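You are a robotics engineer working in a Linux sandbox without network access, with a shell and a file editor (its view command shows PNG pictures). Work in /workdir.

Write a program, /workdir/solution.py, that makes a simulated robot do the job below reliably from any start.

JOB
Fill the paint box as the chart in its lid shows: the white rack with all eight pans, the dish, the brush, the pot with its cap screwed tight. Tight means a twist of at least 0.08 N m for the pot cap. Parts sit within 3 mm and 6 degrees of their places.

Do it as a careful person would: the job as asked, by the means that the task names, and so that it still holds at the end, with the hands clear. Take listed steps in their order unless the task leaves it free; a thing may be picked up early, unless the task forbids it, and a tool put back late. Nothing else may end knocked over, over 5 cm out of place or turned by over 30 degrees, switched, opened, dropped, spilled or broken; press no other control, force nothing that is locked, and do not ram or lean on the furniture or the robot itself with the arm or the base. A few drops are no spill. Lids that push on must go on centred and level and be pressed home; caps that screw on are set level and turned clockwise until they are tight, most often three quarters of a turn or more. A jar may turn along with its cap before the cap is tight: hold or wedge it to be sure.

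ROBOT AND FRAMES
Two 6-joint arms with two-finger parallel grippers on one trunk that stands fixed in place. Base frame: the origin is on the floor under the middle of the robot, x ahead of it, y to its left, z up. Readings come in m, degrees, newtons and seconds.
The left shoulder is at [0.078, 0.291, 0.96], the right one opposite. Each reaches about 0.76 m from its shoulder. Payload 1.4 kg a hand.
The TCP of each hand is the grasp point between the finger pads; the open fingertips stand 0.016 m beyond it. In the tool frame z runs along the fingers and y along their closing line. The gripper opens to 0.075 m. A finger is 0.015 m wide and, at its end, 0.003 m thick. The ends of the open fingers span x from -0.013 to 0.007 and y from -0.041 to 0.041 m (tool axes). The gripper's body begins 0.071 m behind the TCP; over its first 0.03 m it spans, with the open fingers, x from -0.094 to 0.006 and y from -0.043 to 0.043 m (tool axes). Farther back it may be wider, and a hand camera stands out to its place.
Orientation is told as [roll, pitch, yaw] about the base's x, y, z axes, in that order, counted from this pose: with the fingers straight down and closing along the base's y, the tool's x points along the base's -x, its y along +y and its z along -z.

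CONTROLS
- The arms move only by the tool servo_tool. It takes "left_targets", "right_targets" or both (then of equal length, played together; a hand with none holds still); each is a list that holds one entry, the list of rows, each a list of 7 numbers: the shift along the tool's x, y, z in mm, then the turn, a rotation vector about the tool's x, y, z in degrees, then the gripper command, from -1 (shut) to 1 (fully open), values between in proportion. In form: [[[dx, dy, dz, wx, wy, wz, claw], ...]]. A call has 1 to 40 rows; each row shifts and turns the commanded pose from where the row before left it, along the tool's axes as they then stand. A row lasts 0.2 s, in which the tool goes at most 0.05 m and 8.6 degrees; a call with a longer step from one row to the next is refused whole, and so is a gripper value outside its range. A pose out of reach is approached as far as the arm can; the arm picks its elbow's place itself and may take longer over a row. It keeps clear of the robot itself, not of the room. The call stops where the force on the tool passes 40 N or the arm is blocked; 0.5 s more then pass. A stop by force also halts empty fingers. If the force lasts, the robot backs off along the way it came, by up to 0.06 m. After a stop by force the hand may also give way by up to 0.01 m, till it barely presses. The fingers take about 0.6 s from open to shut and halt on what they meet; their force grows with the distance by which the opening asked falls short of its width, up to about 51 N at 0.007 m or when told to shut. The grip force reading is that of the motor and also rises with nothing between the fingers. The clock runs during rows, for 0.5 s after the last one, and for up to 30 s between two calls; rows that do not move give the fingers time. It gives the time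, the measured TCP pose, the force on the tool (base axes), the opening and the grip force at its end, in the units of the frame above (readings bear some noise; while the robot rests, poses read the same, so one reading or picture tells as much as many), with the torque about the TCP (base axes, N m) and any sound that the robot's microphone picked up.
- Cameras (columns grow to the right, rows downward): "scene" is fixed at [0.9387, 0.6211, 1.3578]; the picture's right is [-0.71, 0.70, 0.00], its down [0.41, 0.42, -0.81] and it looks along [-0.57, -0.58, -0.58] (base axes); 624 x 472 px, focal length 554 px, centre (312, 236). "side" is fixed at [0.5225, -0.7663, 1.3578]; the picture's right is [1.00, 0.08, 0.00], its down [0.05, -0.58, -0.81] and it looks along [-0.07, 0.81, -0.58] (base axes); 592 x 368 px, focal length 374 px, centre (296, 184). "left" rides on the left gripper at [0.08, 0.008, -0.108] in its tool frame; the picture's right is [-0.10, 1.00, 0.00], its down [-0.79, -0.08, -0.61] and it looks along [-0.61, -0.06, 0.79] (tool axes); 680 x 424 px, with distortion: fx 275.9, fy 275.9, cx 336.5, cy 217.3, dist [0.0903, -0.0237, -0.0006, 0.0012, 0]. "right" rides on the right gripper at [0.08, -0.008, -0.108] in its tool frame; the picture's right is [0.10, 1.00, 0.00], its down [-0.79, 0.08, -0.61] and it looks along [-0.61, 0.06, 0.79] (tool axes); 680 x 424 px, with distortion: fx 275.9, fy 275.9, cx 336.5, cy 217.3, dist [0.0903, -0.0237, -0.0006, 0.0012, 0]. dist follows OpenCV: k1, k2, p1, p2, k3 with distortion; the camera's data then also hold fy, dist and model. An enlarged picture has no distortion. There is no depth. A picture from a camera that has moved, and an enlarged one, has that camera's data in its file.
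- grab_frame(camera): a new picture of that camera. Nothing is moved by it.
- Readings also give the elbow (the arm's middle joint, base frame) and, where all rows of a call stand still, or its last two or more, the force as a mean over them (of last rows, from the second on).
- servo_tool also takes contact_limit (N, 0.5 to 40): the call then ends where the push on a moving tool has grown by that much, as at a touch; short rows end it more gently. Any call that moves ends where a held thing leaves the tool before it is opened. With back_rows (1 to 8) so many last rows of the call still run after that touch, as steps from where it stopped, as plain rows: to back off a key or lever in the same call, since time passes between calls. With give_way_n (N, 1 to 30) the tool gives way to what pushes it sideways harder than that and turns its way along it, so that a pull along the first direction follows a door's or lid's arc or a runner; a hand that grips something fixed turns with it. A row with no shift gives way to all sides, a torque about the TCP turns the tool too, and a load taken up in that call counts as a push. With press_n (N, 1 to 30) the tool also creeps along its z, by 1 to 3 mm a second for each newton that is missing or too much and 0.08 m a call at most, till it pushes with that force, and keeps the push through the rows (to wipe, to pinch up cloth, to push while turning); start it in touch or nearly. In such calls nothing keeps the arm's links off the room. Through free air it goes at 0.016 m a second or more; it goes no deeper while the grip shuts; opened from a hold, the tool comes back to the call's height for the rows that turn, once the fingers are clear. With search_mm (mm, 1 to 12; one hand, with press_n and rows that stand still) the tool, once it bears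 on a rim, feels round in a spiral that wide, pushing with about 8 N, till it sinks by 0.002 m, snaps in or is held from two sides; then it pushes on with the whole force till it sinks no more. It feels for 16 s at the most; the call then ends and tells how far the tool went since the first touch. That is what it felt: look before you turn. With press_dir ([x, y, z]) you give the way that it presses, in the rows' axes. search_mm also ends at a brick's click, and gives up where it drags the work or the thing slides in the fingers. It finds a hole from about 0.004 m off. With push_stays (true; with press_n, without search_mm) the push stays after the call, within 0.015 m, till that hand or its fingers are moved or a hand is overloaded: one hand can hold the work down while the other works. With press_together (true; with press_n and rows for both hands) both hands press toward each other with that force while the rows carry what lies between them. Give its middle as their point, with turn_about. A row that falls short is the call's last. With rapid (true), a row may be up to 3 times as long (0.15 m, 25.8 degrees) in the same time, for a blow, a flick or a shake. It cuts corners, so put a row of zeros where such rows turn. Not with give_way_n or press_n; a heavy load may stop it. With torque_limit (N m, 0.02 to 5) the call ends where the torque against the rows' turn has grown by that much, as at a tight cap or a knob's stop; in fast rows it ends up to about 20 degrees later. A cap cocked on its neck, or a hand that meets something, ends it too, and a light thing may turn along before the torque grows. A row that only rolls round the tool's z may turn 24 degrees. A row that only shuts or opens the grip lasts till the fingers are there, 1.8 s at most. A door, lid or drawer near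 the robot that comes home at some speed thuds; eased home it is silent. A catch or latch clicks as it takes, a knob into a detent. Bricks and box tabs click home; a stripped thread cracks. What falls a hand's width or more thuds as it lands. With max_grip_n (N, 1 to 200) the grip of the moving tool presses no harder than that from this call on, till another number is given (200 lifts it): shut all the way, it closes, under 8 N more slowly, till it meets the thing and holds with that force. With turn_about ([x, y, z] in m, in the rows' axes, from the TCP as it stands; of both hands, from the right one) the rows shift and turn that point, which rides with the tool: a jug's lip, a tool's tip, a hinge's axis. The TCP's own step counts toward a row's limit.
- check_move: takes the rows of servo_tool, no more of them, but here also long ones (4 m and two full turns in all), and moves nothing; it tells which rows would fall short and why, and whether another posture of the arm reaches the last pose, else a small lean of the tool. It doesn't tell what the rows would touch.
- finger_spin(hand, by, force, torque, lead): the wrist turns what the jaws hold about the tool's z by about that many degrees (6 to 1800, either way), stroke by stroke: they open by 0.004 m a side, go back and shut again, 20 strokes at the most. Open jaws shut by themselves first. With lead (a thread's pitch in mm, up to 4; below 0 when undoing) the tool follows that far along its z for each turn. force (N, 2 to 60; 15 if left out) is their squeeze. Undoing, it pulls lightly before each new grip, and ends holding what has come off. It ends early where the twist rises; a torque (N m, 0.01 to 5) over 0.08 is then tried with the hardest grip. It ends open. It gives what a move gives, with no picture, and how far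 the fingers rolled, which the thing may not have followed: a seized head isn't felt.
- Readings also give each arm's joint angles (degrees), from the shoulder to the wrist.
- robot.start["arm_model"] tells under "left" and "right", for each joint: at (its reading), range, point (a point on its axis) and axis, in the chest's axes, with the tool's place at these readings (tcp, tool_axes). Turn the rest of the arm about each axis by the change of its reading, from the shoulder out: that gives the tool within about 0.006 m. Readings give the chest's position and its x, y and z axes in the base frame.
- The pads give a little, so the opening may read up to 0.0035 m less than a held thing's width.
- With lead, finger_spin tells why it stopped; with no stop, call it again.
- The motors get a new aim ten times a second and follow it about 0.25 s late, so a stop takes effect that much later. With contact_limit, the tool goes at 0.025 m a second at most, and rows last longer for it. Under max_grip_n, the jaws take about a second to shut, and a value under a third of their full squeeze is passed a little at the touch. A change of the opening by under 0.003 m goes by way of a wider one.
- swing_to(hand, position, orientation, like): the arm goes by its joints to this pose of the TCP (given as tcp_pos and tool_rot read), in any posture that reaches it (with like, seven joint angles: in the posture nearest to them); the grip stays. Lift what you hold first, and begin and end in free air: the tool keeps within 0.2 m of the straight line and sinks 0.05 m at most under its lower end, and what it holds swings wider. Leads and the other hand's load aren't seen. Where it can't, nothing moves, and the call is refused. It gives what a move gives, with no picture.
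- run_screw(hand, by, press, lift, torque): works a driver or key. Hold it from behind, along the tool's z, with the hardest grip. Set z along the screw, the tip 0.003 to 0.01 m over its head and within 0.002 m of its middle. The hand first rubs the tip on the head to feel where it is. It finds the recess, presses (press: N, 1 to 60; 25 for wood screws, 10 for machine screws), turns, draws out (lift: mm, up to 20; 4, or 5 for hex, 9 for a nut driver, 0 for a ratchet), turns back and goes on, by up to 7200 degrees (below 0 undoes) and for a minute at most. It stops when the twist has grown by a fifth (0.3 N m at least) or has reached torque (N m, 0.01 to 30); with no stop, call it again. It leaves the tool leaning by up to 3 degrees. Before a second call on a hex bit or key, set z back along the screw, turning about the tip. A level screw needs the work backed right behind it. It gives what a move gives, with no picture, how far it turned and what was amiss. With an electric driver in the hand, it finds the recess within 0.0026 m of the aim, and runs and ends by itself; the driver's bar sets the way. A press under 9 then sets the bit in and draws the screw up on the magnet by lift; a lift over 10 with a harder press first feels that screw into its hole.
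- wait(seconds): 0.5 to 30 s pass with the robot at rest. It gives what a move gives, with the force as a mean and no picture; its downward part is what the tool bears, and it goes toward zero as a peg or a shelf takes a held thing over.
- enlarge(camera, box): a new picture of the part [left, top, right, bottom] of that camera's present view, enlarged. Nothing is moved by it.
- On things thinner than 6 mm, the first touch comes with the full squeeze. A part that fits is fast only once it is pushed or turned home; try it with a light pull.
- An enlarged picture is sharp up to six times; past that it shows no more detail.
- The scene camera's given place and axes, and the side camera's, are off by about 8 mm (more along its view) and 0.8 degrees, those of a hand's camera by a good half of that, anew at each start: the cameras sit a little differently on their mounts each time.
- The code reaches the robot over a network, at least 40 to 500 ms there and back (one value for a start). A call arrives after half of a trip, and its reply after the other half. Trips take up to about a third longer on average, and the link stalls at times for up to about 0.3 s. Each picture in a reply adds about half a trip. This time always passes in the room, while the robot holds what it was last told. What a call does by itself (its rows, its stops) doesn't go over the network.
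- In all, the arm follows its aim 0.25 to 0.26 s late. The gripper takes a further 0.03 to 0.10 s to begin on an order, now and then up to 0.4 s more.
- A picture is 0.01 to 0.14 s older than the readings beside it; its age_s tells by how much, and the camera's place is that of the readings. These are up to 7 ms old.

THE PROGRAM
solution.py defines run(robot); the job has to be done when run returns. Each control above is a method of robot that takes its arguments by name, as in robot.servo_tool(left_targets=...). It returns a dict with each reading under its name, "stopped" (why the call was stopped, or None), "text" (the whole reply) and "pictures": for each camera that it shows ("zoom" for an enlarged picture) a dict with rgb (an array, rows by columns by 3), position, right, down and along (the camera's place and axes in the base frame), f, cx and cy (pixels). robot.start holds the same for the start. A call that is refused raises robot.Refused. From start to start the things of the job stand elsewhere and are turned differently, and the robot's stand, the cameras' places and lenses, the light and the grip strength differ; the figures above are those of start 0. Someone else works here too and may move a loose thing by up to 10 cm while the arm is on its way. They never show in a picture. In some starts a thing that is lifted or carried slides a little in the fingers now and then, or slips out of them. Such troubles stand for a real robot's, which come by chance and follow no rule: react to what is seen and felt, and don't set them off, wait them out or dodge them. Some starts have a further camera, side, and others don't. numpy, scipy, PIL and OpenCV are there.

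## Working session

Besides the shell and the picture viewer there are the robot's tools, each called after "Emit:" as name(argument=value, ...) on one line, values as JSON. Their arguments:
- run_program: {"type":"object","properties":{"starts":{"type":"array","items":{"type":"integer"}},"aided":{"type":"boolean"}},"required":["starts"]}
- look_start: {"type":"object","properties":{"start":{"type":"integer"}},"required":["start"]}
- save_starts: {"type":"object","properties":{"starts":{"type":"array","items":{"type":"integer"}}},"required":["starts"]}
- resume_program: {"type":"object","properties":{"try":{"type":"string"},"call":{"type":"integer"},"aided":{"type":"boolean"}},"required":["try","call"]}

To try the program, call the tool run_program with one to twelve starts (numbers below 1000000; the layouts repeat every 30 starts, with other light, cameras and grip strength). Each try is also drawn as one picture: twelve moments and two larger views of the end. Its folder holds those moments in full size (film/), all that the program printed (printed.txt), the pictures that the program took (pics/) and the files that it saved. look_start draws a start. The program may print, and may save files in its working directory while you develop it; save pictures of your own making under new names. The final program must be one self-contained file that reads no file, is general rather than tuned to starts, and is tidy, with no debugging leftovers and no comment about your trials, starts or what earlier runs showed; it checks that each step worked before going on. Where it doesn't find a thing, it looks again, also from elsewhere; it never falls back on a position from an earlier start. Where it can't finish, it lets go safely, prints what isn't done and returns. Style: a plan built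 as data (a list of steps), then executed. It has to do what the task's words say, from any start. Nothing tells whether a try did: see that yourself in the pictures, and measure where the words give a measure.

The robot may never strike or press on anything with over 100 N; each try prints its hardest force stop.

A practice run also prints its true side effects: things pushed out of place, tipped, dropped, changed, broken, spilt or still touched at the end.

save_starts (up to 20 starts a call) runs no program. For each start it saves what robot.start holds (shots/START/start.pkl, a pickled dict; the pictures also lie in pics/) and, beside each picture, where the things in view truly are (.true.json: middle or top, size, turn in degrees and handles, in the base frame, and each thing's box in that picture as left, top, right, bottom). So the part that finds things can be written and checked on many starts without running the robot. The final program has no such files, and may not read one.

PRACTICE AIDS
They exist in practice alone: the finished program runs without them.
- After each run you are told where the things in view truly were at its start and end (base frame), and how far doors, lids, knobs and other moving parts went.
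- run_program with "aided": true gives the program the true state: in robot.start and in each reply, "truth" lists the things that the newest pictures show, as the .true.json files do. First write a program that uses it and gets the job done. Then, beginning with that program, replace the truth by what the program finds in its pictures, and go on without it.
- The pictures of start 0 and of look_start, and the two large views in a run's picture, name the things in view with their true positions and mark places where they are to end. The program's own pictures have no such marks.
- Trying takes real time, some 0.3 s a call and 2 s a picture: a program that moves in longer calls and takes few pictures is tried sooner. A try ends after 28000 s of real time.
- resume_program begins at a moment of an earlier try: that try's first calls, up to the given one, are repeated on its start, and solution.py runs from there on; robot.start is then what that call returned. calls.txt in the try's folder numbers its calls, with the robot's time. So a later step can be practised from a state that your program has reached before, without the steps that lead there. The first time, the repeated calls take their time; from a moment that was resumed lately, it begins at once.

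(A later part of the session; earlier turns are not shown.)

Emit:
run_program(starts=[320,321,322,323,324,325,326,327,328,329])

```text
start 320: the program ran to its end; ended at 970 s after 511 calls; force stops 0; side effects: none; picture: runs/042_start320/film.png
truly, at the start (base frame, m): paint box middle [0.434, 0.035, 0.773], turned -85.0 degrees; pan rack middle [0.487, 0.31, 0.774], turned -91.0 degrees; yellow paint pan middle [0.412, 0.255, 0.768], turned -171.0 degrees; orange paint pan middle [0.36, 0.282, 0.768], turned 46.0 degrees; red paint pan middle [0.538, 0.327, 0.768], turned 177.0 degrees; pink paint pan middle [0.371, 0.212, 0.768], turned 177.0 degrees; purple paint pan middle [0.395, 0.338, 0.768], turned -149.0 degrees; blue paint pan middle [0.416, 0.395, 0.768], turned -134.0 degrees; green paint pan middle [0.347, 0.39, 0.768], turned -158.0 degrees; black paint pan middle [0.316, 0.004, 0.768], turned 152.0 degrees; mixing dish middle [0.612, -0.175, 0.768], turned -99.0 degrees; water pot middle [0.46, -0.147, 0.774], turned -164.0 degrees; paint brush middle [0.371, -0.207, 0.766], turned -101.0 degrees; pot cap middle [0.437, -0.288, 0.766], turned 9.0 degrees; paint box lid middle [0.546, 0.044, 0.836], turned to 110.0 degrees (shut 0.0, open 110.0); gold star middle [0.39, -0.39, 0.782], turned -91.0 degrees
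truly, at the end (base frame, m): paint box middle [0.434, 0.035, 0.773], turned -85.0 degrees; pan rack middle [0.473, 0.038, 0.782], turned -85.0 degrees; yellow paint pan middle [0.465, 0.135, 0.78], turned -85.0 degrees; orange paint pan middle [0.467, 0.11, 0.78], turned 95.0 degrees; red paint pan middle [0.469, 0.084, 0.78], turned 95.0 degrees; pink paint pan middle [0.471, 0.059, 0.78], turned -85.0 degrees; purple paint pan middle [0.475, 0.018, 0.78], turned 95.0 degrees; blue paint pan middle [0.477, -0.007, 0.78], turned -85.0 degrees; green paint pan middle [0.479, -0.033, 0.78], turned -85.0 degrees; black paint pan middle [0.481, -0.059, 0.78], turned -85.0 degrees; mixing dish middle [0.429, 0.005, 0.776], turned -86.0 degrees; water pot middle [0.406, 0.118, 0.782], turned -86.0 degrees; paint brush middle [0.389, 0.001, 0.782], turned -85.0 degrees; pot cap middle [0.406, 0.118, 0.794], turned 103.0 degrees; gold star middle [0.39, -0.39, 0.782], turned -91.0 degrees; cross beam middle [0.36, -0.535, 0.765], turned -86.0 degrees
truly, parts that move: paint box lid turns from 0 (shut) to 110 (open) degrees: 110 at the start, 110 to 110 on the way, 110 at the end
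The box is filled and the cap is tight.

start 321: the program ran to its end; ended at 1152 s after 580 calls; force stops 0; side effects: none; picture: runs/042_start321/film.png
truly, at the start (base frame, m): paint box middle [0.55, -0.062, 0.773], turned -88.0 degrees; pan rack middle [0.6, 0.237, 0.774], turned -89.0 degrees; yellow paint pan middle [0.431, 0.005, 0.768], turned -139.0 degrees; orange paint pan middle [0.461, 0.255, 0.768], turned -157.0 degrees; red paint pan middle [0.46, 0.107, 0.768], turned -75.0 degrees; pink paint pan middle [0.408, 0.095, 0.768], turned -20.0 degrees; purple paint pan middle [0.519, 0.217, 0.768], turned 78.0 degrees; blue paint pan middle [0.454, 0.322, 0.768], turned -42.0 degrees; green paint pan middle [0.427, 0.183, 0.768], turned -171.0 degrees; black paint pan middle [0.535, 0.146, 0.768], turned -71.0 degrees; mixing dish middle [0.556, -0.305, 0.768], turned 73.0 degrees; water pot middle [0.432, -0.098, 0.774], turned -52.0 degrees; paint brush middle [0.485, -0.351, 0.766], turned -88.0 degrees; pot cap middle [0.686, -0.259, 0.766], turned 118.0 degrees; paint box lid middle [0.662, -0.058, 0.836], turned to 110.0 degrees (shut 0.0, open 110.0)
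truly, at the end (base frame, m): paint box middle [0.55, -0.062, 0.773], turned -88.0 degrees; pan rack middle [0.59, -0.061, 0.782], turned -88.0 degrees; yellow paint pan middle [0.586, 0.036, 0.78], turned -88.0 degrees; orange paint pan middle [0.587, 0.01, 0.78], turned -88.0 degrees; red paint pan middle [0.588, -0.015, 0.78], turned -88.0 degrees; pink paint pan middle [0.589, -0.041, 0.78], turned 92.0 degrees; purple paint pan middle [0.59, -0.082, 0.78], turned 92.0 degrees; blue paint pan middle [0.591, -0.107, 0.78], turned -88.0 degrees; green paint pan middle [0.592, -0.132, 0.78], turned -88.0 degrees; black paint pan middle [0.593, -0.158, 0.78], turned -88.0 degrees; mixing dish middle [0.543, -0.092, 0.776], turned 92.0 degrees; water pot middle [0.526, 0.022, 0.782], turned 1.0 degrees; paint brush middle [0.504, -0.093, 0.782], turned -88.0 degrees; pot cap middle [0.526, 0.022, 0.794], turned -166.0 degrees; gold star middle [0.49, -0.49, 0.782], turned -91.0 degrees; cross beam middle [0.46, -0.635, 0.765], turned -86.0 degrees
truly, parts that move: paint box lid turns from 0 (shut) to 110 (open) degrees: 110 at the start, 110 to 110 on the way, 110 at the end
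Trouble: the right arm was stopped: stopped in row 8 (right hand): the held thing left the tool; the commanded pose is now the measured one.
The box is filled and the cap is tight.

start 322: the program ran to its end; ended at 892 s after 517 calls; force stops 0; side effects: none; picture: runs/042_start322/film.png
truly, at the start (base frame, m): paint box middle [0.595, -0.03, 0.773], turned -90.0 degrees; pan rack middle [0.603, 0.289, 0.774], turned -99.0 degrees; yellow paint pan middle [0.478, 0.07, 0.768], turned -59.0 degrees; orange paint pan middle [0.527, 0.352, 0.768], turned 91.0 degrees; red paint pan middle [0.51, 0.177, 0.768], turned 30.0 degrees; pink paint pan middle [0.451, -0.053, 0.768], turned 23.0 degrees; purple paint pan middle [0.513, 0.258, 0.768], turned -111.0 degrees; blue paint pan middle [0.508, 0.308, 0.768], turned 117.0 degrees; green paint pan middle [0.523, 0.132, 0.768], turned 85.0 degrees; black paint pan middle [0.491, 0.016, 0.768], turned -103.0 degrees; mixing dish middle [0.739, -0.289, 0.768], turned 146.0 degrees; water pot middle [0.654, -0.193, 0.774], turned -104.0 degrees; paint brush middle [0.479, -0.283, 0.766], turned -104.0 degrees; pot cap middle [0.565, -0.224, 0.766], turned 20.0 degrees; gold star middle [0.54, -0.44, 0.782], turned -91.0 degrees; cross beam middle [0.51, -0.585, 0.765], turned -86.0 degrees
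truly, at the end (base frame, m): paint box middle [0.595, -0.03, 0.773], turned -90.0 degrees; pan rack middle [0.635, -0.031, 0.782], turned -90.0 degrees; yellow paint pan middle [0.635, 0.066, 0.78], turned -90.0 degrees; orange paint pan middle [0.635, 0.041, 0.78], turned 90.0 degrees; red paint pan middle [0.635, 0.015, 0.78], turned 90.0 degrees; pink paint pan middle [0.635, -0.01, 0.78], turned 90.0 degrees; purple paint pan middle [0.635, -0.051, 0.78], turned -90.0 degrees; blue paint pan middle [0.635, -0.077, 0.78], turned 90.0 degrees; green paint pan middle [0.635, -0.102, 0.78], turned 91.0 degrees; black paint pan middle [0.635, -0.127, 0.78], turned -90.0 degrees; mixing dish middle [0.587, -0.06, 0.776], turned -90.0 degrees; water pot middle [0.574, 0.055, 0.782], turned -91.0 degrees; paint brush middle [0.546, -0.059, 0.782], turned -90.0 degrees; pot cap middle [0.574, 0.055, 0.794], turned 49.0 degrees; gold star middle [0.54, -0.44, 0.782], turned -91.0 degrees; cross beam middle [0.51, -0.585, 0.765], turned -86.0 degrees
truly, parts that move: paint box lid turns from 0 (shut) to 110 (open) degrees: 110 at the start, 110 to 110 on the way, 110 at the end
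The box is filled and the cap is tight.

start 323: the program ran to its end; ended at 1048 s after 551 calls; force stops 0; side effects: none; picture: runs/042_start323/film.png
truly, at the start (base frame, m): paint box middle [0.526, -0.108, 0.773], turned -82.0 degrees; pan rack middle [0.545, 0.245, 0.774], turned -93.0 degrees; yellow paint pan middle [0.406, -0.109, 0.768], turned 53.0 degrees; orange paint pan middle [0.475, 0.137, 0.768], turned 149.0 degrees; red paint pan middle [0.413, 0.162, 0.768], turned 37.0 degrees; pink paint pan middle [0.416, 0.248, 0.768], turned -109.0 degrees; purple paint pan middle [0.461, 0.265, 0.768], turned -170.0 degrees; blue paint pan middle [0.373, 0.32, 0.768], turned -16.0 degrees; green paint pan middle [0.405, -0.045, 0.768], turned -117.0 degrees; black paint pan middle [0.458, 0.32, 0.768], turned 27.0 degrees; mixing dish middle [0.699, -0.292, 0.768], turned -158.0 degrees; water pot middle [0.474, -0.337, 0.774], turned 138.0 degrees; paint brush middle [0.407, -0.255, 0.766], turned -90.0 degrees; pot cap middle [0.35, -0.165, 0.766], turned -17.0 degrees; paint box lid middle [0.637, -0.091, 0.836], turned to 110.0 degrees (shut 0.0, open 110.0); folded glasses middle [0.628, 0.12, 0.781], turned -86.0 degrees
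truly, at the end (base frame, m): paint box middle [0.526, -0.107, 0.773], turned -82.0 degrees; pan rack middle [0.564, -0.102, 0.782], turned -82.0 degrees; yellow paint pan middle [0.55, -0.006, 0.78], turned 98.0 degrees; orange paint pan middle [0.554, -0.031, 0.78], turned -82.0 degrees; red paint pan middle [0.557, -0.057, 0.78], turned -82.0 degrees; pink paint pan middle [0.561, -0.082, 0.78], turned -82.0 degrees; purple paint pan middle [0.567, -0.122, 0.78], turned -82.0 degrees; blue paint pan middle [0.571, -0.148, 0.78], turned 98.0 degrees; green paint pan middle [0.574, -0.173, 0.78], turned -82.0 degrees; black paint pan middle [0.579, -0.198, 0.78], turned 98.0 degrees; mixing dish middle [0.522, -0.139, 0.776], turned -82.0 degrees; water pot middle [0.492, -0.026, 0.782], turned -173.0 degrees; paint brush middle [0.483, -0.144, 0.782], turned -82.0 degrees; pot cap middle [0.492, -0.026, 0.794], turned 21.0 degrees; gold star middle [0.44, -0.49, 0.782], turned -91.0 degrees; cross beam middle [0.41, -0.635, 0.765], turned -86.0 degrees
truly, parts that move: paint box lid turns from 0 (shut) to 110 (open) degrees: 110 at the start, 110 to 110 on the way, 110 at the end
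The box is filled and the cap is tight.

start 324: the program ran to its end; ended at 1106 s after 559 calls; force stops 0; side effects: none; picture: runs/042_start324/film.png
truly, at the start (base frame, m): paint box middle [0.55, -0.182, 0.773], turned -93.0 degrees; pan rack middle [0.588, 0.093, 0.774], turned -93.0 degrees; yellow paint pan middle [0.44, 0.02, 0.768], turned -128.0 degrees; orange paint pan middle [0.437, -0.053, 0.768], turned -168.0 degrees; red paint pan middle [0.527, 0.145, 0.768], turned 159.0 degrees; pink paint pan middle [0.461, 0.073, 0.768], turned 156.0 degrees; purple paint pan middle [0.508, 0.202, 0.768], turned 123.0 degrees; blue paint pan middle [0.469, 0.142, 0.768], turned 103.0 degrees; green paint pan middle [0.523, 0.073, 0.768], turned -158.0 degrees; black paint pan middle [0.529, 0.023, 0.768], turned 117.0 degrees; mixing dish middle [0.732, -0.399, 0.768], turned -113.0 degrees; water pot middle [0.421, -0.142, 0.774], turned 6.0 degrees; paint brush middle [0.567, -0.424, 0.766], turned -110.0 degrees; pot cap middle [0.422, -0.258, 0.766], turned -49.0 degrees; paint box lid middle [0.662, -0.187, 0.836], turned to 110.0 degrees (shut 0.0, open 110.0); gold star middle [0.49, -0.59, 0.782], turned -91.0 degrees
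truly, at the end (base frame, m): paint box middle [0.55, -0.182, 0.773], turned -93.0 degrees; pan rack middle [0.589, -0.184, 0.782], turned -93.0 degrees; yellow paint pan middle [0.594, -0.087, 0.78], turned -93.0 degrees; orange paint pan middle [0.592, -0.113, 0.78], turned -93.0 degrees; red paint pan middle [0.591, -0.138, 0.78], turned 87.0 degrees; pink paint pan middle [0.59, -0.164, 0.78], turned -93.0 degrees; purple paint pan middle [0.588, -0.204, 0.78], turned 87.0 degrees; blue paint pan middle [0.587, -0.23, 0.78], turned 87.0 degrees; green paint pan middle [0.586, -0.255, 0.78], turned -93.0 degrees; black paint pan middle [0.584, -0.281, 0.78], turned 87.0 degrees; mixing dish middle [0.54, -0.212, 0.776], turned -92.0 degrees; water pot middle [0.532, -0.096, 0.782], turned -3.0 degrees; paint brush middle [0.5, -0.209, 0.782], turned -93.0 degrees; pot cap middle [0.532, -0.096, 0.794], turned 23.0 degrees; gold star middle [0.49, -0.59, 0.782], turned -91.0 degrees; cross beam middle [0.46, -0.735, 0.765], turned -86.0 degrees
truly, parts that move: paint box lid turns from 0 (shut) to 110 (open) degrees: 110 at the start, 110 to 110 on the way, 110 at the end
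The box is filled and the cap is tight.

start 325: the program ran to its end; ended at 1320 s after 686 calls; force stops 0; side effects: none; picture: runs/042_start325/film.png
truly, at the start (base frame, m): paint box middle [0.54, -0.135, 0.773], turned -92.0 degrees; pan rack middle [0.603, 0.279, 0.774], turned 87.0 degrees; yellow paint pan middle [0.408, -0.163, 0.768], turned -132.0 degrees; orange paint pan middle [0.502, 0.235, 0.768], turned 171.0 degrees; red paint pan middle [0.596, 0.08, 0.768], turned 33.0 degrees; pink paint pan middle [0.506, 0.157, 0.768], turned -67.0 degrees; purple paint pan middle [0.453, 0.145, 0.768], turned 123.0 degrees; blue paint pan middle [0.678, -0.041, 0.768], turned -35.0 degrees; green paint pan middle [0.469, 0.088, 0.768], turned -173.0 degrees; black paint pan middle [0.407, 0.198, 0.768], turned -172.0 degrees; mixing dish middle [0.597, -0.371, 0.768], turned -80.0 degrees; water pot middle [0.688, -0.346, 0.774], turned -112.0 degrees; paint brush middle [0.427, -0.284, 0.766], turned -85.0 degrees; pot cap middle [0.484, -0.365, 0.766], turned -4.0 degrees; gold star middle [0.49, -0.54, 0.782], turned -91.0 degrees; cross beam middle [0.46, -0.685, 0.765], turned -86.0 degrees
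truly, at the end (base frame, m): paint box middle [0.534, -0.16, 0.773], turned -91.0 degrees; pan rack middle [0.573, -0.161, 0.782], turned 89.0 degrees; yellow paint pan middle [0.574, -0.065, 0.78], turned -91.0 degrees; orange paint pan middle [0.574, -0.09, 0.78], turned -91.0 degrees; red paint pan middle [0.573, -0.116, 0.78], turned 89.0 degrees; pink paint pan middle [0.573, -0.141, 0.78], turned -91.0 degrees; purple paint pan middle [0.572, -0.182, 0.78], turned 89.0 degrees; blue paint pan middle [0.572, -0.208, 0.78], turned -91.0 degrees; green paint pan middle [0.572, -0.233, 0.78], turned -91.0 degrees; black paint pan middle [0.571, -0.258, 0.78], turned -91.0 degrees; mixing dish middle [0.525, -0.19, 0.776], turned -91.0 degrees; water pot middle [0.514, -0.075, 0.782], turned -91.0 degrees; paint brush middle [0.485, -0.191, 0.782], turned -91.0 degrees; pot cap middle [0.514, -0.075, 0.794], turned 100.0 degrees; gold star middle [0.49, -0.54, 0.782], turned -91.0 degrees; cross beam middle [0.46, -0.685, 0.765], turned -86.0 degrees
truly, parts that move: paint box lid turns from 0 (shut) to 110 (open) degrees: 110 at the start, 110 to 110 on the way, 110 at the end
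The box is filled and the cap is tight.

start 326: the program ran to its end; ended at 963 s after 512 calls; force stops 0; side effects: none; picture: runs/042_start326/film.png
truly, at the start (base frame, m): paint box middle [0.489, -0.028, 0.773], turned -90.0 degrees; pan rack middle [0.542, 0.25, 0.774], turned -83.0 degrees; yellow paint pan middle [0.34, 0.076, 0.768], turned 13.0 degrees; orange paint pan middle [0.604, 0.347, 0.768], turned 1.0 degrees; red paint pan middle [0.363, 0.252, 0.768], turned -79.0 degrees; pink paint pan middle [0.462, 0.139, 0.768], turned 59.0 degrees; purple paint pan middle [0.475, 0.284, 0.768], turned -146.0 degrees; blue paint pan middle [0.451, 0.21, 0.768], turned 144.0 degrees; green paint pan middle [0.382, 0.013, 0.768], turned -125.0 degrees; black paint pan middle [0.373, -0.064, 0.768], turned -25.0 degrees; mixing dish middle [0.522, -0.253, 0.768], turned -115.0 degrees; water pot middle [0.633, -0.296, 0.774], turned -156.0 degrees; paint brush middle [0.41, -0.304, 0.766], turned -99.0 degrees; pot cap middle [0.665, -0.211, 0.766], turned -32.0 degrees; gold star middle [0.44, -0.44, 0.782], turned -91.0 degrees; cross beam middle [0.41, -0.585, 0.765], turned -86.0 degrees
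truly, at the end (base frame, m): paint box middle [0.489, -0.028, 0.773], turned -90.0 degrees; pan rack middle [0.528, -0.028, 0.782], turned -90.0 degrees; yellow paint pan middle [0.528, 0.069, 0.78], turned 90.0 degrees; orange paint pan middle [0.528, 0.044, 0.78], turned -90.0 degrees; red paint pan middle [0.528, 0.018, 0.78], turned -90.0 degrees; pink paint pan middle [0.528, -0.008, 0.78], turned -90.0 degrees; purple paint pan middle [0.528, -0.048, 0.78], turned 90.0 degrees; blue paint pan middle [0.528, -0.074, 0.78], turned 90.0 degrees; green paint pan middle [0.528, -0.1, 0.78], turned -90.0 degrees; black paint pan middle [0.528, -0.125, 0.78], turned 90.0 degrees; mixing dish middle [0.481, -0.058, 0.776], turned -90.0 degrees; water pot middle [0.467, 0.057, 0.782], turned 179.0 degrees; paint brush middle [0.441, -0.059, 0.782], turned -90.0 degrees; pot cap middle [0.467, 0.057, 0.794], turned 44.0 degrees; gold star middle [0.44, -0.44, 0.782], turned -91.0 degrees; cross beam middle [0.41, -0.585, 0.765], turned -86.0 degrees
truly, parts that move: paint box lid turns from 0 (shut) to 110 (open) degrees: 110 at the start, 110 to 110 on the way, 110 at the end
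The box is filled and the cap is tight.

start 327: the program ran to its end; ended at 1142 s after 518 calls; force stops 0; side effects: none; picture: runs/042_start327/film.png
truly, at the start (base frame, m): paint box middle [0.443, -0.167, 0.773], turned -86.0 degrees; pan rack middle [0.481, 0.137, 0.774], turned -93.0 degrees; yellow paint pan middle [0.37, 0.029, 0.768], turned -166.0 degrees; orange paint pan middle [0.338, 0.121, 0.768], turned 120.0 degrees; red paint pan middle [0.348, 0.196, 0.768], turned 36.0 degrees; pink paint pan middle [0.319, -0.004, 0.768], turned 114.0 degrees; purple paint pan middle [0.422, 0.184, 0.768], turned -130.0 degrees; blue paint pan middle [0.419, 0.063, 0.768], turned -28.0 degrees; green paint pan middle [0.328, -0.224, 0.768], turned -61.0 degrees; black paint pan middle [0.314, -0.063, 0.768], turned -22.0 degrees; mixing dish middle [0.609, -0.468, 0.768], turned -4.0 degrees; water pot middle [0.631, -0.374, 0.774], turned 1.0 degrees; paint brush middle [0.32, -0.418, 0.766], turned -97.0 degrees; pot cap middle [0.309, -0.283, 0.766], turned 130.0 degrees; paint box lid middle [0.556, -0.16, 0.836], turned to 110.0 degrees (shut 0.0, open 110.0); folded glasses middle [0.578, 0.02, 0.781], turned -86.0 degrees
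truly, at the end (base frame, m): paint box middle [0.444, -0.167, 0.773], turned -86.0 degrees; pan rack middle [0.483, -0.165, 0.782], turned -86.0 degrees; yellow paint pan middle [0.476, -0.068, 0.78], turned -86.0 degrees; orange paint pan middle [0.478, -0.093, 0.78], turned 94.0 degrees; red paint pan middle [0.48, -0.118, 0.78], turned -86.0 degrees; pink paint pan middle [0.481, -0.144, 0.78], turned 94.0 degrees; purple paint pan middle [0.484, -0.185, 0.78], turned 94.0 degrees; blue paint pan middle [0.486, -0.21, 0.78], turned -86.0 degrees; green paint pan middle [0.488, -0.236, 0.78], turned -86.0 degrees; black paint pan middle [0.489, -0.261, 0.78], turned 94.0 degrees; mixing dish middle [0.438, -0.198, 0.776], turned 94.0 degrees; water pot middle [0.417, -0.084, 0.782], turned 3.0 degrees; paint brush middle [0.398, -0.2, 0.782], turned -86.0 degrees; pot cap middle [0.417, -0.084, 0.794], turned -163.0 degrees; gold star middle [0.39, -0.59, 0.782], turned -91.0 degrees; turntable middle [0.51, -0.595, 0.858], turned -87.0 degrees
truly, parts that move: paint box lid turns from 0 (shut) to 110 (open) degrees: 110 at the start, 110 to 110 on the way, 110 at the end
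The box is filled and the cap is tight.

start 328: the program ran to its end; ended at 996 s after 555 calls; force stops 0; side effects: none; picture: runs/042_start328/film.png
truly, at the start (base frame, m): paint box middle [0.545, -0.13, 0.773], turned -90.0 degrees; pan rack middle [0.572, 0.157, 0.774], turned -94.0 degrees; yellow paint pan middle [0.511, 0.041, 0.768], turned 6.0 degrees; orange paint pan middle [0.508, 0.198, 0.768], turned -163.0 degrees; red paint pan middle [0.508, 0.279, 0.768], turned -113.0 degrees; pink paint pan middle [0.4, 0.191, 0.768], turned -69.0 degrees; purple paint pan middle [0.44, 0.279, 0.768], turned 116.0 degrees; blue paint pan middle [0.417, -0.159, 0.768], turned 43.0 degrees; green paint pan middle [0.432, 0.235, 0.768], turned -90.0 degrees; black paint pan middle [0.746, 0.134, 0.768], turned -110.0 degrees; mixing dish middle [0.678, -0.335, 0.768], turned -126.0 degrees; water pot middle [0.571, -0.324, 0.774], turned -124.0 degrees; paint brush middle [0.45, -0.305, 0.766], turned -89.0 degrees; pot cap middle [0.557, -0.445, 0.766], turned 11.0 degrees; gold star middle [0.49, -0.54, 0.782], turned -91.0 degrees; cross beam middle [0.46, -0.685, 0.765], turned -86.0 degrees
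truly, at the end (base frame, m): paint box middle [0.545, -0.13, 0.773], turned -90.0 degrees; pan rack middle [0.584, -0.13, 0.782], turned -90.0 degrees; yellow paint pan middle [0.584, -0.033, 0.78], turned 90.0 degrees; orange paint pan middle [0.585, -0.059, 0.78], turned -90.0 degrees; red paint pan middle [0.584, -0.084, 0.78], turned -90.0 degrees; pink paint pan middle [0.584, -0.11, 0.78], turned -90.0 degrees; purple paint pan middle [0.584, -0.151, 0.78], turned 90.0 degrees; blue paint pan middle [0.584, -0.176, 0.78], turned 90.0 degrees; green paint pan middle [0.584, -0.202, 0.78], turned -90.0 degrees; black paint pan middle [0.584, -0.227, 0.78], turned -90.0 degrees; mixing dish middle [0.537, -0.16, 0.776], turned -90.0 degrees; water pot middle [0.524, -0.045, 0.782], turned -91.0 degrees; paint brush middle [0.497, -0.161, 0.782], turned -91.0 degrees; pot cap middle [0.524, -0.045, 0.794], turned 100.0 degrees; gold star middle [0.49, -0.54, 0.782], turned -91.0 degrees; cross beam middle [0.46, -0.685, 0.765], turned -86.0 degrees
truly, parts that move: paint box lid turns from 0 (shut) to 110 (open) degrees: 110 at the start, 110 to 110 on the way, 110 at the end
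Trouble: the fingers do not get down to the black.
The box is filled and the cap is tight.

start 329: the program ran to its end; ended at 1086 s after 606 calls; force stops 0; side effects: none; picture: runs/042_start329/film.png
truly, at the start (base frame, m): paint box middle [0.589, -0.15, 0.773], turned -88.0 degrees; pan rack middle [0.59, 0.131, 0.774], turned -86.0 degrees; yellow paint pan middle [0.433, 0.099, 0.768], turned -146.0 degrees; orange paint pan middle [0.454, 0.276, 0.768], turned -7.0 degrees; red paint pan middle [0.479, 0.2, 0.768], turned -19.0 degrees; pink paint pan middle [0.465, -0.198, 0.768], turned -163.0 degrees; purple paint pan middle [0.534, 0.201, 0.768], turned -178.0 degrees; blue paint pan middle [0.502, 0.077, 0.768], turned -32.0 degrees; green paint pan middle [0.461, -0.051, 0.768], turned 77.0 degrees; black paint pan middle [0.417, 0.191, 0.768], turned -3.0 degrees; mixing dish middle [0.647, -0.399, 0.768], turned -11.0 degrees; water pot middle [0.519, -0.32, 0.774], turned -76.0 degrees; paint brush middle [0.463, -0.365, 0.766], turned -83.0 degrees; pot cap middle [0.401, -0.266, 0.766], turned 24.0 degrees; paint box lid middle [0.701, -0.146, 0.836], turned to 110.0 degrees (shut 0.0, open 110.0); folded glasses middle [0.678, 0.07, 0.781], turned -86.0 degrees
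truly, at the end (base frame, m): paint box middle [0.589, -0.15, 0.773], turned -88.0 degrees; pan rack middle [0.628, -0.149, 0.782], turned -88.0 degrees; yellow paint pan middle [0.625, -0.053, 0.78], turned -88.0 degrees; orange paint pan middle [0.625, -0.078, 0.78], turned -88.0 degrees; red paint pan middle [0.626, -0.103, 0.78], turned -88.0 degrees; pink paint pan middle [0.627, -0.129, 0.78], turned -88.0 degrees; purple paint pan middle [0.629, -0.17, 0.78], turned 92.0 degrees; blue paint pan middle [0.63, -0.195, 0.78], turned -88.0 degrees; green paint pan middle [0.631, -0.221, 0.78], turned 92.0 degrees; black paint pan middle [0.632, -0.246, 0.78], turned 92.0 degrees; mixing dish middle [0.582, -0.18, 0.776], turned 92.0 degrees; water pot middle [0.565, -0.066, 0.782], turned -89.0 degrees; paint brush middle [0.543, -0.182, 0.782], turned -88.0 degrees; pot cap middle [0.565, -0.066, 0.794], turned 70.0 degrees; gold star middle [0.49, -0.54, 0.782], turned -91.0 degrees; cross beam middle [0.46, -0.685, 0.765], turned -86.0 degrees
truly, parts that move: paint box lid turns from 0 (shut) to 110 (open) degrees: 110 at the start, 110 to 110 on the way, 110 at the end
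Trouble: the right arm was stopped: stopped in row 10 (right hand): the held thing left the tool; the commanded pose is now the measured one.
The box is filled and the cap is tight.
```

```bash
cd /workdir && cmp solution.py dev/final042.py && echo same && wc -l solution.py && ls runs | tail -15 && ls runs/042_start321 runs/042_start321/film | head -40
```

```text
same
2501 solution.py
040_start58
041_start118
041_start28
041_start58
041_start88
042_start320
042_start321
042_start322
042_start323
042_start324
042_start325
042_start326
042_start327
042_start328
042_start329
runs/042_start321:
calls.txt
film
film.png
pics
printed.txt
solution.py

runs/042_start321/film:
00_0s.png
01_33s.png
02_74s.png
03_132s.png
04_192s.png
05_269s.png
06_383s.png
07_531s.png
08_690s.png
09_852s.png
10_999s.png
11_1152s.png
```

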